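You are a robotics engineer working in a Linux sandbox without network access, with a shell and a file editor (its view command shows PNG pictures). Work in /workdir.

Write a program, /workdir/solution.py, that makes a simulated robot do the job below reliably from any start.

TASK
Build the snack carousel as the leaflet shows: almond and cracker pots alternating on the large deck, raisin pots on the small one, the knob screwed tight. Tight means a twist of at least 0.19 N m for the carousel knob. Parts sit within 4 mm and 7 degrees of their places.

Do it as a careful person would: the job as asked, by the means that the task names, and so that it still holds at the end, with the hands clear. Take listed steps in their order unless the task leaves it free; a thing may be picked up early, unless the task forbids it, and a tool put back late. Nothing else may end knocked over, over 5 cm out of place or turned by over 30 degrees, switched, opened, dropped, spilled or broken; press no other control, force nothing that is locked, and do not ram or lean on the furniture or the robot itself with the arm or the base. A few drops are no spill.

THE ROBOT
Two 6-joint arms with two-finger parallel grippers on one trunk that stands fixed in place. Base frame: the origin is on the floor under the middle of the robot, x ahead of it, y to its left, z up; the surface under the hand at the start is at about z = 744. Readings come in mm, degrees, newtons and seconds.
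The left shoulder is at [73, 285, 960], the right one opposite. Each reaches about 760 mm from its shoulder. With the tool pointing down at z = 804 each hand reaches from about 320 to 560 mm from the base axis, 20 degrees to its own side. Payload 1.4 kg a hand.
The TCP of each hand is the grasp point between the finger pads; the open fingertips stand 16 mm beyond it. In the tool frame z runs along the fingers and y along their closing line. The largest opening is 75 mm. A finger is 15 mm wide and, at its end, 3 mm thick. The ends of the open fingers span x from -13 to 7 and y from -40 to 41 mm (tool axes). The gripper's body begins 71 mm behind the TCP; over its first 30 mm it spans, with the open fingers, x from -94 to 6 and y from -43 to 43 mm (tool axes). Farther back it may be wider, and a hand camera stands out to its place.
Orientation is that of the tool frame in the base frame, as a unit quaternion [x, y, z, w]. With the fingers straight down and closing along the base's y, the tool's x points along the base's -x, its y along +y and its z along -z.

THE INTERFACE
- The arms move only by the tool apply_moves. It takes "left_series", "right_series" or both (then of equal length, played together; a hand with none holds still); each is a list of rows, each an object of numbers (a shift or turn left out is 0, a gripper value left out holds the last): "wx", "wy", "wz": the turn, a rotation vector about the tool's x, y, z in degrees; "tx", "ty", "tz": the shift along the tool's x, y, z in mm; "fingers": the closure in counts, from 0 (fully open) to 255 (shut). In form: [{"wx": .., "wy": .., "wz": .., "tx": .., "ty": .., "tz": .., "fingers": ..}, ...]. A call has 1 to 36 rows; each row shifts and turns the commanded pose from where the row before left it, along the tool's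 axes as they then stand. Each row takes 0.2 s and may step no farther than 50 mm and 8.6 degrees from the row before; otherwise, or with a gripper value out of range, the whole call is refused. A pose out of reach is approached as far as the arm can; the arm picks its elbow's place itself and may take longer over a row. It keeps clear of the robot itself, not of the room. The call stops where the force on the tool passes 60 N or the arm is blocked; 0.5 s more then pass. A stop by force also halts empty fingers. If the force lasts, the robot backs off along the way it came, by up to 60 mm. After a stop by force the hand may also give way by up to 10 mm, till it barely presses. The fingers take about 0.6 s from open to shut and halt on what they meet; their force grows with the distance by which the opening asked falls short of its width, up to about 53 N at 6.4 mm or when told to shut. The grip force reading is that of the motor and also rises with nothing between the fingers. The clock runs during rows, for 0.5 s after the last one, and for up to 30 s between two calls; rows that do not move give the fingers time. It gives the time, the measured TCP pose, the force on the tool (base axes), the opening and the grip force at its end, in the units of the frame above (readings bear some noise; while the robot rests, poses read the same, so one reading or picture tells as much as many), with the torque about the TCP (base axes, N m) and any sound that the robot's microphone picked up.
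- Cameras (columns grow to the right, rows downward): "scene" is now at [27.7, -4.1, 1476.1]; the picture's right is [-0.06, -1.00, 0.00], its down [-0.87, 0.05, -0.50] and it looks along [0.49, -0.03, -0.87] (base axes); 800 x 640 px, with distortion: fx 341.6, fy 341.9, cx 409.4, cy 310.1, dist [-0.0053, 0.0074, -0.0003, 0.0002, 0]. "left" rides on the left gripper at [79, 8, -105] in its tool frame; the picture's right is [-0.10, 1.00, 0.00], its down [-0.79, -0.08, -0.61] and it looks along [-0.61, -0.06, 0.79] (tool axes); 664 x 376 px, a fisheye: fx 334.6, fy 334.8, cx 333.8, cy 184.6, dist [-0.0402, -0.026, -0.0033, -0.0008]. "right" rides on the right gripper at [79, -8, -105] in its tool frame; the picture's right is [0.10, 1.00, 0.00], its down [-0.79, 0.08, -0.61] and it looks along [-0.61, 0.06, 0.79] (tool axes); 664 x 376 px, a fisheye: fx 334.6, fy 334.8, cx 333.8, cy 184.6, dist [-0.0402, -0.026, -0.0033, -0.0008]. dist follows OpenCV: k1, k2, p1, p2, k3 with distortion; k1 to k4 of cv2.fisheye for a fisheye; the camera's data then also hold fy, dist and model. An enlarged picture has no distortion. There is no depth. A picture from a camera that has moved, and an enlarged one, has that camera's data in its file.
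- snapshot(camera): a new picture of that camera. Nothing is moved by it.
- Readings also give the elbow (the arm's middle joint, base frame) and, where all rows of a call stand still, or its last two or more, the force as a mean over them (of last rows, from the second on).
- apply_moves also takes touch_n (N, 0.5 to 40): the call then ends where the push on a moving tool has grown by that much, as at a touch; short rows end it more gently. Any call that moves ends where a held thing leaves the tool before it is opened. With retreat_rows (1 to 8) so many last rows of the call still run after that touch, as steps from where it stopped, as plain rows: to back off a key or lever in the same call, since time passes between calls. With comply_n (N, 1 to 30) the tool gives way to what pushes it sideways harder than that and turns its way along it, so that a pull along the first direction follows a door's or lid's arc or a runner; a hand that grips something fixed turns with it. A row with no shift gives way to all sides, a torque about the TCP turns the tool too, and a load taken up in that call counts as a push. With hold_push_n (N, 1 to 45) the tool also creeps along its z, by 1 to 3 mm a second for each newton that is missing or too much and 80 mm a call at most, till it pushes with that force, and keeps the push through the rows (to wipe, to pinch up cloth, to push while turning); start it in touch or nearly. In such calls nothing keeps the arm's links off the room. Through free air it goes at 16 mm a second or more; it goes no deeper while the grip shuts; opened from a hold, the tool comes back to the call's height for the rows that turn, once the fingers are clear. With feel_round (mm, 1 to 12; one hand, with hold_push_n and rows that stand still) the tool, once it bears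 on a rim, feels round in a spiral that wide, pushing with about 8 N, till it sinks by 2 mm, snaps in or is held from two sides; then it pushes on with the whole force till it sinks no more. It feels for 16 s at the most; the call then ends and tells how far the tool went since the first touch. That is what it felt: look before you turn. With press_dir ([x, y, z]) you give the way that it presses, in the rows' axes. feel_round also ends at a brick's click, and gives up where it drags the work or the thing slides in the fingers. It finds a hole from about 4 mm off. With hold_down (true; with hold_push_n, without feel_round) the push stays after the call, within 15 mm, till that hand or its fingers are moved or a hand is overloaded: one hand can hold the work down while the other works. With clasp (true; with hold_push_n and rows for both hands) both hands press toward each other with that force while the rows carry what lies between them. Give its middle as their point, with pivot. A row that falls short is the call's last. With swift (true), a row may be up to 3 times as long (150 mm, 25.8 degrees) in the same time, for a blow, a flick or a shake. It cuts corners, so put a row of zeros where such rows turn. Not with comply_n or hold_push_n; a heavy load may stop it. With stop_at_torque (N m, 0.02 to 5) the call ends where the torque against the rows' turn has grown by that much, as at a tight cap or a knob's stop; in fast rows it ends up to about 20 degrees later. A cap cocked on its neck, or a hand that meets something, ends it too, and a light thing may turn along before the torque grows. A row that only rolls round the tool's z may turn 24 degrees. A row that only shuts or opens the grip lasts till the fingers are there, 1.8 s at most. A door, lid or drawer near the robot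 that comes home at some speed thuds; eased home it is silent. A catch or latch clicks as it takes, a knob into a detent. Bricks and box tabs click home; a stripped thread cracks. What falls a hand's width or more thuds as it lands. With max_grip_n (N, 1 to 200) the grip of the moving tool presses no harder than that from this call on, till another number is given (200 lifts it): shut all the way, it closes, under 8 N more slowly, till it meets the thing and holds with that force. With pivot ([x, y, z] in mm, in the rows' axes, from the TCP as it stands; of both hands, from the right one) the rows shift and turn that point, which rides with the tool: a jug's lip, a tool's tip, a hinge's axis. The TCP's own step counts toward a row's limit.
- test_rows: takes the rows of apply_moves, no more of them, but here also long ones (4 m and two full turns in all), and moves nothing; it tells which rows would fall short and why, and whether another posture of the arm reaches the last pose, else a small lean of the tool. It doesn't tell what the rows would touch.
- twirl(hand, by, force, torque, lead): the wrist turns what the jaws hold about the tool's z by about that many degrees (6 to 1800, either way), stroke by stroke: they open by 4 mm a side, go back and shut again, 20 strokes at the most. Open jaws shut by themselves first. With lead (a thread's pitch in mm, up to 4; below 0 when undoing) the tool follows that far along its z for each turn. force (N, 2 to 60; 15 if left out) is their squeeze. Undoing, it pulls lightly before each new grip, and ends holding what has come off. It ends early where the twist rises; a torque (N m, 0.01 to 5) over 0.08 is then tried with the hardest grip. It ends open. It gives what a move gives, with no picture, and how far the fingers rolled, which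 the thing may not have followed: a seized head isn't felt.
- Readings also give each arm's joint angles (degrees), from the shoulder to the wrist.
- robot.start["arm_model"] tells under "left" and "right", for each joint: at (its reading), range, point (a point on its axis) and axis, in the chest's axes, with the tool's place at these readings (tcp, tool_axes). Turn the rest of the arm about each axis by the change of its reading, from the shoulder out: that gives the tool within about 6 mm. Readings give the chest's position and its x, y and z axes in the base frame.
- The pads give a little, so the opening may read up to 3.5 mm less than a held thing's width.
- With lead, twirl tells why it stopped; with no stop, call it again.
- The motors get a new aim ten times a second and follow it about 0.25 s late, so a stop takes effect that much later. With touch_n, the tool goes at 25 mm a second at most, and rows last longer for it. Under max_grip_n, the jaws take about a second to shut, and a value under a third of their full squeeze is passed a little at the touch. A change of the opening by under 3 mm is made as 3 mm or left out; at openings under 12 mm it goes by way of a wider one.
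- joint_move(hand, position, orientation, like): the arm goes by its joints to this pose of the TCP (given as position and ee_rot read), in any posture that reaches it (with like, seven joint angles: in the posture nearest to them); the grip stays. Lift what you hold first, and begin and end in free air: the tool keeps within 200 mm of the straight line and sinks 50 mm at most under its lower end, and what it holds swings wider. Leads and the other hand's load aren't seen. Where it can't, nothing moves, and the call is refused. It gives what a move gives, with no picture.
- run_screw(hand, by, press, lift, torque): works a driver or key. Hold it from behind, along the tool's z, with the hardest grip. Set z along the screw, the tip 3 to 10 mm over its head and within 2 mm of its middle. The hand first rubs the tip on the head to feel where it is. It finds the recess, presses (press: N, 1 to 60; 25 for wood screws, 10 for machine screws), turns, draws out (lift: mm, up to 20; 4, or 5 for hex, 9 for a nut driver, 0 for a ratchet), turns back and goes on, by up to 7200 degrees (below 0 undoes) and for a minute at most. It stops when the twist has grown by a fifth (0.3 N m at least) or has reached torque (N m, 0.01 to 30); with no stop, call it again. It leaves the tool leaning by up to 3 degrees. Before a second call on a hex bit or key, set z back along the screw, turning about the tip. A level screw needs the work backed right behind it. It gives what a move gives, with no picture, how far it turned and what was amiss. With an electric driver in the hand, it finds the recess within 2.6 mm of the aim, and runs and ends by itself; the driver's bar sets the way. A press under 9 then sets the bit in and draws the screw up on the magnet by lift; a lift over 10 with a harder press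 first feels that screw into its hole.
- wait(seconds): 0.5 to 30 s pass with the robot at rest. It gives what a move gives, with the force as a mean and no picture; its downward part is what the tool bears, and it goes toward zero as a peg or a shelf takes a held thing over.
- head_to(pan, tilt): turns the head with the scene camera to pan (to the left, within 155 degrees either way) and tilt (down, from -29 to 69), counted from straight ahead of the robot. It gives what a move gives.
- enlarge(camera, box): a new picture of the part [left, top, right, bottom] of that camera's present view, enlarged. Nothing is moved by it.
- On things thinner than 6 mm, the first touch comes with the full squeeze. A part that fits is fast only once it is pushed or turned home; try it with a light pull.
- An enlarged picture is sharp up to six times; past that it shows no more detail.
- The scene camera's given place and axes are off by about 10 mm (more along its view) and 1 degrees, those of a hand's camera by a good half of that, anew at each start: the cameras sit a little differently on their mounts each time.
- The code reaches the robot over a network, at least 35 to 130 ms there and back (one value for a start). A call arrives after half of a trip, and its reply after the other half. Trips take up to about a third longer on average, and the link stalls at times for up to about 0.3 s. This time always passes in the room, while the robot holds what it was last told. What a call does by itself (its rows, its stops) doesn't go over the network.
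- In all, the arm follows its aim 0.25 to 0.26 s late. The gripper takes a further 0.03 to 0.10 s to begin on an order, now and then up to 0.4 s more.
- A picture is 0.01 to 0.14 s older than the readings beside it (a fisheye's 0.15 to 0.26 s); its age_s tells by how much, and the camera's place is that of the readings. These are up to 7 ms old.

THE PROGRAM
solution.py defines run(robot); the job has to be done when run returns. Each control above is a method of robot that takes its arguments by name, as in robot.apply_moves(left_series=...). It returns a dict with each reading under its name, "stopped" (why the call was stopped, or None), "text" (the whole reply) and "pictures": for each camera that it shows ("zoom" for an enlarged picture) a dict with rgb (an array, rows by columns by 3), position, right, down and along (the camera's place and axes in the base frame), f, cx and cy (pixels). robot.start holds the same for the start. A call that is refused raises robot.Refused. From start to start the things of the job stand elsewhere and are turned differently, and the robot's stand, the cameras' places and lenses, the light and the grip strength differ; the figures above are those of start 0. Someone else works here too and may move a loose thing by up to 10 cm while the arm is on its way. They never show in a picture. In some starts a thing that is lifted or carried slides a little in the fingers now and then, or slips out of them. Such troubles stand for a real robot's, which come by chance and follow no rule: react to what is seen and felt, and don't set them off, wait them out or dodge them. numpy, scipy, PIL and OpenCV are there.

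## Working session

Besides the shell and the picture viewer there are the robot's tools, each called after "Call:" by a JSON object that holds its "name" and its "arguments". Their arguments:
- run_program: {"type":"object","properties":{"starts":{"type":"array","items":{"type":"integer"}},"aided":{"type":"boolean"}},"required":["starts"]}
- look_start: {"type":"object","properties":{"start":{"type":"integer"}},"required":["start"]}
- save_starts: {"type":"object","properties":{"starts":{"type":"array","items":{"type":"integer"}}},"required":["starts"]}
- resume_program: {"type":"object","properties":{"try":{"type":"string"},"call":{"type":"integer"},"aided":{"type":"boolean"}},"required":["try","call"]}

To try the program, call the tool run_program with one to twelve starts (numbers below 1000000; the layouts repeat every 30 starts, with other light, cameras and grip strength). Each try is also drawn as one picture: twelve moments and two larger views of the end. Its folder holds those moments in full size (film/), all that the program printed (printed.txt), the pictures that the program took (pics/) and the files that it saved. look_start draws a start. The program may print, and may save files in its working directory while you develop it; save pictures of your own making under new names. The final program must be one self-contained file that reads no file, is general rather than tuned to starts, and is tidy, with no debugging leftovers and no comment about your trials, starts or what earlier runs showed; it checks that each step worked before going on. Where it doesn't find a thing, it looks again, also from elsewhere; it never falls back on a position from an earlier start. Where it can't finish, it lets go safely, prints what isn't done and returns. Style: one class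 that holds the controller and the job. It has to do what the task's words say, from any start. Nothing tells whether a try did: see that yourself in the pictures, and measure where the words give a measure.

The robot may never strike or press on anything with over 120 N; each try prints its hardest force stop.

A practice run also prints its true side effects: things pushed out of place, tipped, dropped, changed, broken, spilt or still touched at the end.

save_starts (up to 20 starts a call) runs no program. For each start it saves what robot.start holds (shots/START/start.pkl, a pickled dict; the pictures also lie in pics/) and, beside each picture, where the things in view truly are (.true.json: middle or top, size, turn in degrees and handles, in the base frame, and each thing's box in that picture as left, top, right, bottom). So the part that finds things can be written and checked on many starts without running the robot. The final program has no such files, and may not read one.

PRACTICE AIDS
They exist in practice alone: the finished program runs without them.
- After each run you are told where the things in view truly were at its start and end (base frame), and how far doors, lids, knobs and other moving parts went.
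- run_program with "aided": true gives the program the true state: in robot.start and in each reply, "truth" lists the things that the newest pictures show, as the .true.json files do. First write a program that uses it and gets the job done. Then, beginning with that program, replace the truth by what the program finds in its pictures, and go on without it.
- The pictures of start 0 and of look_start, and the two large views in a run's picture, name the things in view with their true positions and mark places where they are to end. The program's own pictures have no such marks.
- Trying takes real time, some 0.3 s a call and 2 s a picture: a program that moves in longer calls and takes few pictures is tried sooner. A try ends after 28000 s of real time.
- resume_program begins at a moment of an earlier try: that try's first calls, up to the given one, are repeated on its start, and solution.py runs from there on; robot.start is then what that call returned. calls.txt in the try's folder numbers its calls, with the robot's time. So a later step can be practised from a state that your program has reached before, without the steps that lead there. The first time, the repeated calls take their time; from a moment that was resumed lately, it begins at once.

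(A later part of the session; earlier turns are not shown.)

View /workdir/runs/039_start227/film.png

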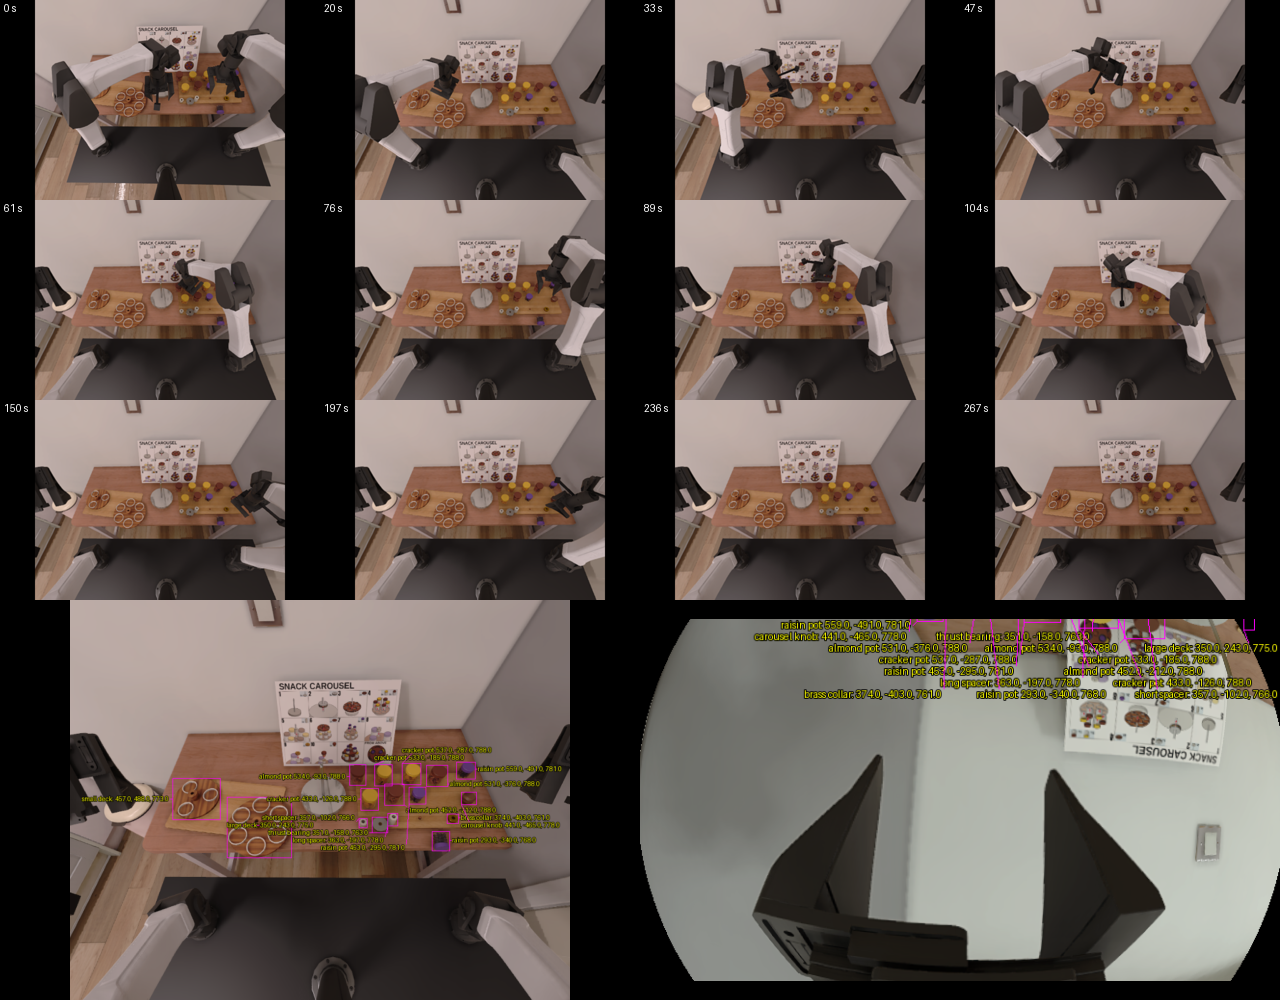

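```bash
cd /workdir; cat src/e_plan.py; ls runs/039_start227 runs/039_start227/pics | head -30; ls runs/039_start227/pics | wc -l
```

```text
# ---------------------------------------------------------------- planning

FAR = 30.0  # A clearance beyond this many mm is of no interest.
AROUND = np.arange(0, 360, 7.5)
# Where a part may be held: height on its axis, the tool's z at that point, and a cost.
POT_HOLDS = [(53, 2, 0), (54, 8, 0.5), (42, 4, 0.4), (42, 10, 0.9), (30, 8, 1), (14, 8, 1.5)]
HOLDS = {
    "almond pot": POT_HOLDS,
    "cracker pot": POT_HOLDS,
    "raisin pot": [(39, 2, 0), (40, 8, 0.5), (30, 4, 0.4), (30, 10, 0.9), (20, 8, 1), (10, 8, 1.5)],
    "bearing": [(6, 8, 0), (6, 10.5, 0), (6, 12.5, 0.6), (8.3, 12.5, 1.2)],
    "collar": [(4.7, 9, 0), (4.7, 11.8, 0), (4.7, 13.3, 0.6), (7.3, 13.3, 1.2)],
    "short spacer": [(9, 7.5, 0), (9, 10, 0.3), (9, 12.5, 1)],
    "long spacer": [(27, 4, 0), (29, 8, 0.3), (31, 11, 1), (20, 8, 0.7)],
    "knob": [(27, 3, 0), (27, 8, 0.4), (27, 11, 1)],
    "large deck": [(26, 3, 0), (28, 8, 0.7)],
    "small deck": [(24, 4, 0), (25, 8, 0.7)],
}


class Room:
    """What an arm has to keep clear of: parts, furniture and the balls that fill the other arm."""

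    # The robot's trunk, mast and shoulders: middles and half sizes.
    BODY = [((66, 0, 800), (106, 460, 97)), ((-20, 0, 1200), (50, 55, 350)), *(((72, y, 950), (63, 60, 65)) for y in (-285, 285))]

    def __init__(self, parts, furniture, boxes=(), balls=None):
        self.parts, self.balls, self.boxes = parts, balls, [*furniture.boxes, *boxes]
        self.floors, self.pegs = [furniture.table, furniture.board], furniture.pegs

    def clearance(self, arm, joints, balls):
        """For each set of joint angles, the gap between the nearest thing and the arm with these balls on its tool."""
        body = [(arm.base @ frame(pos=middle), half) for middle, half in self.BODY]
        gaps = [self.gaps(body, *arm_balls(arm, some, balls)) for some in np.array_split(joints, 1 + len(joints) // 200)]
        from_barred = 2 * (cdist(joints, arm.barred).min(1, initial=99) - 12)
        return np.min([np.concatenate(gaps), from_barred, arm.kinematics.outreach(joints) - 20], 0)

    def gaps(self, body, middles, radii):
        """For each set of balls, the gap to the nearest thing. Fingertips may come close to table and board."""
        points, sizes = middles.reshape(-1, 3), np.tile(radii, len(middles))
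        gaps, low = np.full(len(points), FAR), points[:, 2] - sizes < TABLE + FAR
        ground = np.min([box_distance(floor, points[low]) for floor in self.floors], 0) - sizes[low]
        gaps[low] = np.min([ground + 4 * np.clip(ground * 5, -1, 1) * (sizes[low] < 3),
                            *(box_distance(peg, points[low]) - sizes[low] for peg in self.pegs)], 0)
        for boxes, near in (self.boxes, slice(None)), (body, np.flatnonzero(points[:, 0] - sizes < 240)):
            for box in boxes:
                gaps[near] = np.minimum(gaps[near], box_distance(box, points[near]) - sizes[near])
        if self.balls:
            gaps = np.minimum(gaps, (cdist(points, self.balls[0]) - self.balls[1] - 45).min(1) - sizes)
        lengths = np.sum(points ** 2, 1)
        for part in self.parts:
            reach = np.hypot(part.radius, part.height / 2) + sizes + FAR
            near = np.flatnonzero(lengths - 2 * points @ part.middle + part.middle @ part.middle < reach ** 2)
            gaps[near] = np.minimum(gaps[near], part.distance(points[near]) - sizes[near])
        return (gaps - np.clip(sizes / 4 - 1, 0, 3)).reshape(middles.shape[:2]).min(1)


def box_distance(box, points):
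    outside = np.abs(carry(inverse(box[0]), points)) - box[1]
    return norm(np.maximum(outside, 0)) + np.minimum(outside.max(-1), 0)


def load_balls(held):
    """Balls along the rims and flanks of a held part. A deck sags and sways: it gets larger ones, also across its plate."""
    points = np.vstack(list(held.rims()))
    if held.kind in DECKS:
        points = np.vstack([points, (points[::3] + held.core) / 2])
    return np.pad(points, ((0, 0), (0, 1)), constant_values=15 if held.kind in DECKS else 3)


def grip_on(part, lean, height, depth):
    """The tool's pose in the part's frame."""
    rot = spin([0, 1, 0], 180 + lean)
    return frame(rot, height * part.scale * UP - rot @ [depth / 4 - 3, 0, depth])


def grips_for(part):
    """Grips that lean off the part's axis by any angle, and their costs."""
    choices = list(itertools.product(range(-175, 181, 5), HOLDS[part.kind]))
    return (np.array([grip_on(part, lean, *hold[:2]) for lean, hold in choices]),
            np.array([hold[2] + min(abs(lean), 60) / 40 for lean, hold in choices]))


def tools_around(part, grips):
    """Tool poses for each grip at each angle round the part's axis."""
    return (part.pose @ frame(spin(UP, AROUND)) @ grips[:, None]).reshape(-1, 4, 4)


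def way_out(tools):
    """The direction along which open fingers come to a part and leave it: between upward and their own length."""
    closing = tools[..., :3, 1]
    return unit(2 * (UP - closing[..., 2:] * closing) - tools[..., :3, 2])


def strain(arm, room, balls, *stages):
    """The cost of having the tool at each of these poses in every stage; infinite where it cannot be there."""
    cost, alive = np.zeros((2, len(stages[0]))), np.arange(len(stages[0]))
    for tools in stages:
        joints, leeway = arm.solve(tools[alive])
        fit = leeway > 0
        fit[fit] = room.clearance(arm, joints[fit], balls[::-9]) > 0
        alive, joints, leeway = alive[fit], joints[fit], leeway[fit]
        clearance = room.clearance(arm, joints, balls)
        cost[:, alive] = np.maximum(cost[:, alive], [3 / (leeway + 1.5), 8 / (np.maximum(clearance, 0) + 0.7)])
        alive = alive[clearance > 0]
    total = np.full(len(stages[0]), np.inf)
    total[alive] = cost[:, alive].sum(0)
    return total


def opening_for(part, gap):
    return min(part.girth + 2 * gap, 75.0)


def taking_costs(arm, room, part, grips):
    tools = tools_around(part, grips)
    stages = [shifted(tools, distance * way_out(tools)) for distance in (0, 10, 22, 40)]
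    return strain(arm, room, hand_balls(arm, opening_for(part, 6)), *stages).reshape(len(grips), -1)


def setting_costs(arm, room, goal, grips, entry):
    """Costs of lowering a part by `entry` mm to its goal, and how far above the goal the hand has to let go."""
    tools, balls = tools_around(goal, grips), hand_balls(arm, opening_for(goal, 5))
    cost = strain(arm, room, balls, shifted(tools, (entry + 20) * UP), shifted(tools, entry * UP))
    best, short = np.full(len(tools), np.inf), np.zeros(len(tools))
    for height in np.linspace(entry, 0, 2 + int(entry / 8))[1:]:
        alive = np.isfinite(cost)
        cost[alive] = np.maximum(cost[alive], strain(arm, room, balls, shifted(tools[alive], height * UP)))
        if height < max(1, entry - 40):
            better = cost + height / 12 < best
            best[better], short[better] = cost[better] + height / 12, height
    return best.reshape(len(grips), -1), short.reshape(len(grips), -1)


def placing(arm, room, goal, entry):
    """The cost of lowering the held part to a goal, its best turn about its axis, and how far short it is let go.
    A grip that has come out a little deep is put up with."""
    for lift in 0, 2, 4:
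        (costs,), (short,) = setting_costs(arm, room, goal.at(shifted(goal.pose, lift * UP)), inverse(arm.held.pose)[None], entry)
        if np.isfinite(costs.min()):
            break
    return costs.min() + 3 * lift, AROUND[costs.argmin()], short[costs.argmin()]


def longest_stroke(arm, room, knob, grips):
    """The grip that turns the knob farthest in one stroke, placed where the stroke begins, and its degrees."""
    tools = tools_around(knob, grips)
    balls = hand_balls(arm, opening_for(knob, 10)) + [0, 0, 0, 4]
    free = strain(arm, room, balls, shifted(tools, 3 * UP), shifted(tools, -8 * UP)).reshape(len(grips), -1) < 3
    runs = np.cumprod([np.roll(free, i, 1) for i in range(21)], 0).sum(0)
    i, j = np.unravel_index(np.argmax(runs - 8 * grips[:, 2, 2, None] * (runs > 6)), runs.shape)
    return frame(spin(UP, AROUND[j])) @ grips[i], (runs[i, j] - 1) * AROUND[1]


def pressing_pose(arm, room, deck):
    """The handiest pose, in a deck's frame, in which shut fingers rest on it between two of its rings."""
    turns = np.array(list(itertools.product(AROUND[::2], range(210, 255, 5), AROUND[::4])))
    poses = frame(Rotation.from_euler("ZYZ", turns, degrees=True).as_matrix()) @ frame(pos=-FINGERTIP)
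    poses = (frame(pos=deck.drums[2:, :3] * [-1.2, -1.2, 1])[:, None] @ poses).reshape(-1, 4, 4)
    stages = [shifted(deck.pose @ poses @ frame(pos=-distance * UP), 10 * UP) for distance in (0, 25, 50)]
    costs = strain(arm, room, hand_balls(arm, 0) + [0, 0, 0, 3], *stages) + 2 * poses[:, 2, 2] + np.abs(poses[:, 2, 1])
    if np.isinf(costs.min()):
        raise Trouble(f"there is no room for a hand on the {deck.kind}")
    return poses[costs.argmin()]


class Planner:
    """Finds the cheapest way to get a part to a seat, or else out of the way, with stops to grip it anew."""

    REGRIP = 5

    def __init__(self, arms, room, stops, seat=None, entry=0):
        self.room, self.stops, self.seat = room, stops, seat
        self.grips, self.grip_costs = grips_for(seat or stops[0])
        # For each arm and grip: where to carry the part, and the cost from there on.
        self.targets = {arm: np.full(len(self.grips), seat) for arm in arms}
        self.onward = {arm: setting_costs(arm, room, seat, self.grips, entry)[0].min(1) if seat
                       else np.full(len(self.grips), np.inf) for arm in arms}

    @cached_property
    def stop_costs(self):
        return [{arm: taking_costs(arm, self.room, stop, self.grips).min(1) for arm in self.onward} for stop in self.stops]

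    def allow_another_stop(self):
        leaving = [min(np.min(costs[arm] + self.grip_costs + onward) for arm, onward in self.onward.items())
                   if self.seat else 0 for costs in self.stop_costs]
        for stop, costs, cost in zip(self.stops, self.stop_costs, leaving):
            for arm, onward in self.onward.items():
                total = costs[arm] + cost + self.REGRIP * (1 + (stop.tilt > 45))
                self.targets[arm][total < onward] = stop
                np.minimum(onward, total, out=onward)

    def best(self, parts):
        """The arm, the part, the grip on it and where to carry it; None if there is no way."""
        ways = [(arm, part, shape, taking_costs(arm, self.room, shape, self.grips) + self.grip_costs[:, None]
                 + norm(part.middle - (self.seat or part).middle) / 400)
                for arm in self.onward for part in parts
                for shape in ([part, part.flipped] if part.kind in WASHERS and part.tilt > 45 else [part])]
        for stops in range(5):
            arm, part, shape, taking = min(ways, key=lambda way: np.min(way[3] + self.onward[way[0]][:, None]))
            total = taking + self.onward[arm][:, None]
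            if total.min() < 10 * (stops + 1):
                i, j = np.unravel_index(total.argmin(), total.shape)
                print(' plan', arm.side, part.kind, part.middle.round(), 'tilt %.0f lean %d hold %d cost %.1f take %.1f stops %d' % (shape.tilt, i // len(HOLDS[part.kind]) * 5 - 175, i % len(HOLDS[part.kind]), total[i, j], taking[i, j], stops), 'seat' if self.targets[arm][i] is self.seat else (self.targets[arm][i].middle.round(), self.targets[arm][i].axis))  #D
                part.pose = shape.pose
                return arm, part, frame(spin(UP, AROUND[j])) @ self.grips[i], self.targets[arm][i]
            self.allow_another_stop()
        return None


def outlooks(arm, room, view, points, count, leans, random):
    """Joint angles, unlike one another, at which a hand's camera with this view shows all the points best."""
    turns = random.uniform([-170, leans[0], -30], [170, leans[1], 30], (6000, 3)).T
    rots = spin(UP, turns[0]) @ spin([0, 1, 0], 180 - turns[1]) @ spin([1, 0, 0], turns[2])
    sights = arm.mount[:3, 3] + random.uniform(200, 420, (len(rots), 1)) * unit([-0.4, 0, 1])
    tools = frame(rots, random.choice(points, len(rots)) - np.einsum("nij,nj->ni", rots, sights))
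    tools = tools[strain(arm, room, hand_balls(arm, 75) + [0, 0, 0, 25], tools) < 1.5]
    joints, cameras = arm.solve(tools)[0], tools @ arm.mount
    detail = np.array([view.shows(points, 15, camera) * (300 * sights[:, 2] / norm(sights) ** 2) ** 2
                       for camera in cameras for sights in [camera[:3, 3] - points]])
    seen, novelty, chosen = np.zeros(len(points)), np.ones(len(tools)), []
    for _ in range(min(count, len(tools))):
        best = np.argmax((1 - np.exp(-detail)) @ np.exp(-seen) * novelty)
        seen += detail[best]
        novelty = np.minimum(novelty, np.sqrt(norm((joints - joints[best]) / [50, 60, 80, 70, 70, 90])))
        chosen.append(joints[best])
    return sorted(chosen, key=lambda angles: angles[5])


def share_hidden(points, eyes, middles, radii):
    """For each eye, the share of the points that these balls hide."""
    sights, reaches = points - eyes[:, None], middles - eyes[:, None]
    along = unit(sights) @ reaches.transpose(0, 2, 1)
    return ((norm(reaches)[:, None] ** 2 - along ** 2 < radii ** 2) & (along < norm(sights)[..., None])).any(2).mean(1)


def vantages(arm, room, part, closing):
    """Joint angles at which a hand's camera sees, from two sides, a part that the other hand holds along this line."""
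    bearings, leans, extras = np.mgrid[-120:121:8, 6:63:8, 0:181:30].reshape(3, -1)
    rots = spin(UP, bearings) @ spin([0, 1, 0], 180 - leans)
    sights = arm.mount[:3, 3] + (200 + part.radius + extras)[:, None] * unit([-0.55, 0, 1])
    tools = frame(rots, part.middle - np.einsum("nij,nj->ni", rots, sights))
    costs = (strain(arm, room, hand_balls(arm, 75) + [0, 0, 0, 15], tools) + extras / 100 + abs(leans - 34) / 30
             + 2 * (rots[..., 1] @ closing) ** 2)
    tools, bearings, costs = (values[costs.argsort()[:500]] for values in (tools, bearings, costs))
    costs += 6 * share_hidden(np.vstack(list(part.rims()))[::3], (tools @ arm.mount)[:, :3, 3], *room.balls) ** 2
    joints, apart = arm.solve(tools)[0], np.clip(arm.kinematics.sign * (bearings - bearings[:, None]), 0, 50)
    for _ in range(4):
        totals = costs[:, None] + costs - apart / 16
        if np.isinf(totals.min()):
            break
        chosen = joints[list(np.unravel_index(totals.argmin(), totals.shape))]
        cut_off = [goal for goal in chosen if route(arm, room, hand_balls(arm, 75) + [0, 0, 0, 10], goal) is None]
        if not cut_off:
            return chosen
        costs[cdist(joints, cut_off).min(1) < 40] = np.inf
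    return []


def low_way(arm, room, balls, ends):
    """Joint angles that carry a part as low over the table, and as far from its edge, as is practical."""
    tools = arm.chain(ends)[0]
    start, end = (tools @ arm.held.pose)[:, :3, 3]
    count = 3 + int(max(norm((end - start)[:2]) / 16, np.abs(ends[1] - ends[0]).max() / 8))
    tools = arm.chain(np.linspace(*ends, count))[0]
    heights, sides = np.arange(TABLE + 18, max(start[2], end[2], TABLE + 110) + 50, 14), np.arange(-4, 5) * 24
    places = (np.linspace(start, end, count)[:, None, None] * [1, 1, 0] + heights[:, None] * UP
              + sides[:, None, None] * unit(np.cross(UP, end - start)))

    def solve(stations, points):
        rots = tools[stations, :3, :3]
        return arm.solve(frame(rots, points - rots @ arm.held.pose[:3, 3]).reshape(-1, 4, 4))

    joints, leeway = solve(np.arange(count)[:, None, None], places)
    clearance, points = np.full(len(joints), -10.0), places.reshape(-1, 3)
    clearance[leeway > -1] = room.clearance(arm, joints[leeway > -1], balls[::-2])
    from_edge = -box_distance(room.floors[0], points * [1, 1, 0] + (TABLE - 120) * UP)
    costs = (4 + (points[:, 2] - TABLE) / 30 - from_edge / 40 + np.maximum(18 - clearance, 0) ** 2).reshape(places.shape[:3])
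    moves = np.mgrid[-1:2, -1:2, -1:2].T.transpose(2, 1, 0, 3)
    cell, goal = (np.array([i, 4, np.abs(heights - point[2]).argmin()]) for i, point in ((0, start), (count - 1, end)))
    to_go = np.full(costs.shape, 1e9)
    for _ in range(sum(costs.shape) * 2):
        to_go = ndimage.grey_erosion(to_go, structure=-3 * norm(moves), mode="constant", cval=1e9) + costs
        to_go[tuple(goal)] = 0
    cells, to_go = [cell], np.pad(to_go, 1, constant_values=1e9)
    while (cell != goal).any():
        cell = min(cell + moves.reshape(-1, 3), key=lambda near: to_go[tuple(near + 1)] + 3 * norm(near - cells[-1]))
        cells.append(cell)
    cells = np.array(cells).T
    path = np.vstack([ends[0], solve(cells[0], places[tuple(cells)])[0][1:-1], ends[1]])
    return (path[:-2] + 2 * path[1:-1] + path[2:]) / 4


def route(arm, room, balls, goal):
    """Joint angles along a short, clear way from where the arm is to the goal; None if there is none."""
    ends = np.stack([arm.joints, goal])
    tools = arm.chain(ends)[0]
    end_gaps = room.clearance(arm, ends, balls)
    low, high = arm.kinematics.limits.T + arm.errors[6:12]

    def via(poses):
        return np.clip(arm.solve(poses)[0], low + 3, high - 3)

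    inward = unit((arm.kinematics.base - tools[:, :3, 3]) * [1, 1, 0])
    dodges = np.array(list(itertools.product(itertools.product((0, 30, 70, 120, 180), (0, 60, 130)), repeat=2)))
    detours = [via(shifted(tools, dodge[:, :1] * UP + dodge[:, 1:] * inward)) for dodge in dodges[norm(dodges).sum(1).argsort()]]
    random = np.random.default_rng(0)
    for first, last in [via(shifted(tools, random.normal([-20, 0, 80], 45, (2, 3)))) for _ in range(60)]:
        detours.append([first, (first + last) / 2 + random.normal([0, -15, 0, 0, 0, 0], 10).clip(-20, 20), last])
    choices = [(low_way(arm, room, balls, ends), 10)] if arm.held else []
    choices += [(detour, 22) for detour in detours]
    best, best_slack = None, -np.inf
    for detour, gap in choices:
        corners = [ends[0], *np.clip(detour, low + 2, high - 2), ends[1]]
        path = np.vstack([np.linspace(a, b, 2 + int(norm((b - a) * [1, 1, 0.8, 0.5, 0.4, 0.25]))) for a, b in zip(corners, corners[1:])])
        gone = np.r_[0, np.cumsum(norm(np.diff(arm.chain(path)[0][:, :3, 3], axis=0)))]
        wanted = np.minimum(np.minimum(end_gaps[0] + 0.15 * gone, end_gaps[1] + 0.15 * (gone[-1] - gone)) - 3, gap)
        slack = np.min(room.clearance(arm, path, balls) - wanted)
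        if slack > best_slack:
            best, best_slack = path, slack
        if slack > 0:
            break
    if arm.held and gap > 10 or best_slack < 0: print('   route gap', gap, 'slack %.1f' % best_slack, end_gaps)  #D
    return best if best_slack > -8 else None


def paced(poses, step, step_degrees):
    """Poses picked along a path, a row apart, starting and ending gently."""
    turns = norm(turn_of(np.swapaxes(poses[:-1, :3, :3], 1, 2) @ poses[1:, :3, :3]))
    gone = np.r_[0, np.cumsum(np.maximum(norm(np.diff(poses[:, :3, 3], axis=0)) / step, turns / step_degrees) + 1e-9)]
    count = int(np.ceil(gone[-1] + min(1.7, gone[-1])))
    pace = np.minimum(np.minimum(np.arange(count) + 1, count - np.arange(count)) * 0.4, 1)
    marks = np.interp(np.cumsum(pace) / pace.sum() * gone[-1], gone, np.arange(len(gone)))
    return [blend(poses[i], poses[i + 1], mark - i) for mark in marks for i in [min(int(mark), len(poses) - 2)]]


runs/039_start227:
calls.txt
film
film.png
pics
printed.txt
solution.py

runs/039_start227/pics:
000_left.json
000_left.png
000_right.json
000_right.png
000_scene.json
000_scene.png
006_zoom.json
006_zoom.png
007_zoom.json
007_zoom.png
008_zoom.json
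008_zoom.png
012_left.json
012_left.png
016_left.json
016_left.png
019_left.json
019_left.png
023_left.json
023_left.png
027_left.json
104
```

```bash
cd /workdir; cat src/x9.py; cat src/x_rec.py; cat mock2.py; cat runs/039_start227/pics/012_left.json; head -20 runs/039_start227/calls.txt | cut -c1-250; cat off.py
```

```text
def _b(self): self.survey(0,57)
CarouselBuilder.build=_b
import pickle, time, traceback
np.set_printoptions(precision=1,suppress=True,linewidth=170)
class Rec:
    def __init__(s,robot):
        s.r=robot; s.start=robot.start; s.Refused=robot.Refused; s.log=[('start',{},s.strip(robot.start))]; s.misses=[]; s.t=0; s.states={}; s.views={}
    def strip(s,r):
        o=dict(r); o['pictures']={c:{k:v for k,v in p.items() if k!='rgb'} for c,p in r.get('pictures',{}).items()}; return o
    def __getattr__(s,n):
        def f(**k):
            r=getattr(s.r,n)(**k); s.log.append((n,k,s.strip(r))); s.t=r.get('t',s.t)
            for l in r['text'].split('\n'):
                if l and not r.get('pictures') and not l.startswith(('t:','left_','right_','left joints','right joints','chest','head','scene','zoom','Picture','picture','truth','stops so far')): print('   !! call',len(s.log)-1,l[:90],r.get('left_position'),r.get('right_position'),s.t)
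            return r
        return f
    def held(s,x,views,part,arm,seen):
        h=part.at(inverse(arm.tool)@part.pose); t=''
        for view,ok in zip(views,seen):
            view.pose=view.carrier.camera(view)[0]; e=Edges.of(view,part,3,x.scene.parts); t+=' %d%s%.2f/%.1f'%(view.n,'-+'[ok],support([e]),e.share_in_view)
            s.views[view.n]=(view.pose,[(p.kind,p.pose.copy(),p.scale) for p in x.scene.parts+[part]],np.packbits(view.blocked))
        print('   hold'+t,h.middle-arm.held.middle,difference(h.pose,arm.held.pose)[3:])
    def keep(s,x):
        S=x.scene; things=[S.estimate,S.head,*x.arms,*S.parts]; P=lambda p:p and (p.kind,p.pose.copy(),p.scale)
        s.states[len(s.log)-1]=copy.deepcopy(dict(arms=[{**{k:v for k,v in vars(a).items() if k!='kinematics'},'held':P(a.held),'source':P(a.source)} for a in x.arms],head=S.head.pose,scale=S.scale,cov=S.estimate.covariance,
            owners=[things.index(o) for o in S.estimate.owners],furniture={k:v for k,v in vars(S.furniture).items() if k!='view'},**{k:[P(p) for p in getattr(S,k)] for k in('loose','stack','pots')}))
    def save(s): pickle.dump(s.log,open('log.pkl','wb')); pickle.dump(dict(states=s.states,misses=s.misses,views=s.views),open('state.pkl','wb'))
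def restore(x,d):
    S=x.scene=Scene.__new__(Scene); S.head=Head(d['head']); S.estimate=Estimate(d['scale']); S.furniture=Furniture.__new__(Furniture); vars(S.furniture).update(d['furniture']); S.last_seen={}
    for k in('loose','stack','pots'): setattr(S,k,[Part(*p) for p in d[k]])
    for a,v in zip(x.arms,d['arms']): vars(a).update(v); a.held=v['held'] and Part(*v['held']); a.source=v.get('source') and Part(*v['source']); a.heft=a.heft or 1
    S.foot=S.stack[0]; things=[S.estimate,S.head,*x.arms,*S.parts]; S.estimate.owners=[things[i] for i in d['owners']]; S.estimate.covariance=d['cov']
def spy(rec):
    obs=Scene.observe
    def observe(S,view,H=(),**k):
        a=view.carrier; H=list(H)
        if not isinstance(a,Arm) or not rec.states: return obs(S,view,H,**k)
        near=min(S.parts,key=lambda p:p.distance(a.tool[:3,3])); b=near.top-a.tool[:3,3]; ok=obs(S,view,H,**k)
        E=[(p,Edges.of(view,p,3,S.parts+H)) for p in S.parts]; low=min([(support([e]),p.kind) for p,e in E if e.share_in_view>.7 and e.trust.sum()>15],default=(1,''))
        print('   see',view.n,'-+'[ok],near.kind,'%.2f/%.2f'%(support([dict(E)[near]]),dict(E)[near].share_in_view),near.top-a.tool[:3,3]-b,'low %.2f %s'%low if low[0]<.6 else '')
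        rec.views[view.n]=(view.pose,[(p.kind,p.pose.copy(),p.scale) for p in S.parts+H],np.packbits(view.blocked)); return ok
    Scene.observe=observe
RESUME=None
def run(robot):
    robot=Rec(robot); spy(robot); t=time.time()
    if RESUME: robot.start=RESUME['start']
    x=CarouselBuilder(robot)
    if RESUME:
        restore(x,RESUME['state']); x.survey=lambda*a:0
    try: x.build()
    except Exception: print(traceback.format_exc())
    if x.scene: robot.keep(x)
    robot.save(); print(' '*2400); print('END t',robot.t,'real %.0f cpu %.0f'%(time.time()-t,time.process_time()))
"""mock2.py RUN [call]: whole job on the surveyed scene, perfect robot, no vision"""
import sys; from off import *
import mock
class M(mock.Mock):
    def __init__(s,x):
        s.x=x; s.g=globals(); s.start=x.robot.start; s.s={k:v for k,v in s.start.items() if k!='pictures'}; s.n=s.t=0
        s.K={a.side:a.kinematics for a in x.arms}; s.T={a.side:a.command for a in x.arms}
        for a in x.arms: s.apply_moves(**{a.side+'_series':[dict.fromkeys(('tx','ty','tz','wx','wy','wz'),0)]})
    def joint_move(s,**k): return s.out()
    def apply_moves(s,**k):
        mock.Mock.apply_moves(s,**k); s.n-=1
        for a in s.x.arms:
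            h=a.side; q=s.K[h].solve(s.T[h][None])[0]; q=q[0]+np.pad(a.GIVE*(s.K[h].torques(q,a.load)-s.K[h].torques(q,0))[0],1); T=s.K[h].chain(q[None])[0][0]
            s.s[h+'_position']=list(T[:3,3]); s.s[h+'_ee_rot']=list(Rotation.from_matrix(T[:3,:3]).as_quat()); s.s[h+'_joint angles']=list(np.insert(q,2,0))
        return s.out()
def go(run,call=None):
    x=state(run,call); m=M(x); x.robot=Rec(m); x.robot.keep=lambda x:0; x.survey=lambda*a:0
    for a in x.arms: a.drift=0
    Arm.spans=lambda a,p:True; Estimate.observe=lambda*a,**k:True
    blank=View(x.robot.start['pictures']['left'],x.left); blank.blocked[:]=1
    x.hand_view=x.look=lambda*a:blank; x.confirm=x.look_again=x.find_knob=lambda*a:0; x.head_view=lambda:blank
    def check(arm,base):
        n=len(x.watch(arm))
        if n<2: print('FEW VIEWS',arm.held.kind,n)
        return True
    x.check_hold=check
    peck=x.peck; x.peck=lambda a,r,o,t=False:peck(a,r,o,t)*(norm(o)<5.4)
    def stroke(arm,tool,deg,seated):
        x.scene.stack[-1].pose=shifted(x.scene.stack[-1].pose,-8*UP); CarouselBuilder.stroke(x,arm,tool,deg,seated); return deg,.2
    x.stroke=stroke
    t=time.time(); x.build(); print('MOCK',run,m.n,'calls %.0f s, cpu %.0f'%(m.t,time.time()-t))
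if __name__=='__main__': go(sys.argv[1],*map(int,sys.argv[2:]))
{"position": [446.4, 294.2, 1082.2], "right": [0.846, -0.5296, 0.0612], "down": [-0.5285, -0.8178, 0.228], "along": [-0.0707, -0.2253, -0.9717], "f": 334.6, "cx": 333.8, "cy": 184.6, "fy": 334.8, "dist": [-0.0402, -0.026, -0.0033, -0.0008], "model": "fisheye", "age_s": 0.186}1 1.1 s head_to
2 4.1 s apply_moves
3 6.6 s apply_moves
4 9.0 s apply_moves
5 9.1 s enlarge
6 9.2 s enlarge
7 9.2 s enlarge
8 20.3 s apply_moves
9 21.3 s wait
10 21.4 s snapshot
11 24.3 s apply_moves
12 25.3 s wait
13 25.4 s snapshot
14 28.9 s apply_moves
15 29.9 s wait
16 30.0 s snapshot
17 33.3 s apply_moves
18 34.4 s wait
19 34.4 s snapshot
20 41.6 s apply_moves
"""offline helper: x=state(run,call)"""
from data import *; load()
import time
exec(open('src/x_rec.py').read())
def state(run,call=None):
    run='runs/'+run; L=pickle.load(open(run+'/log.pkl','rb')); st=dict(L[0][2]); st['pictures']={c:pic(run+f'/pics/000_{c}.png') for c in('left','right','scene')}
    class R: start=st
    x=CarouselBuilder(R); S=pickle.load(open(run+'/state.pkl','rb'))['states']; restore(x,S[min(S) if call is None else call]); return x
```

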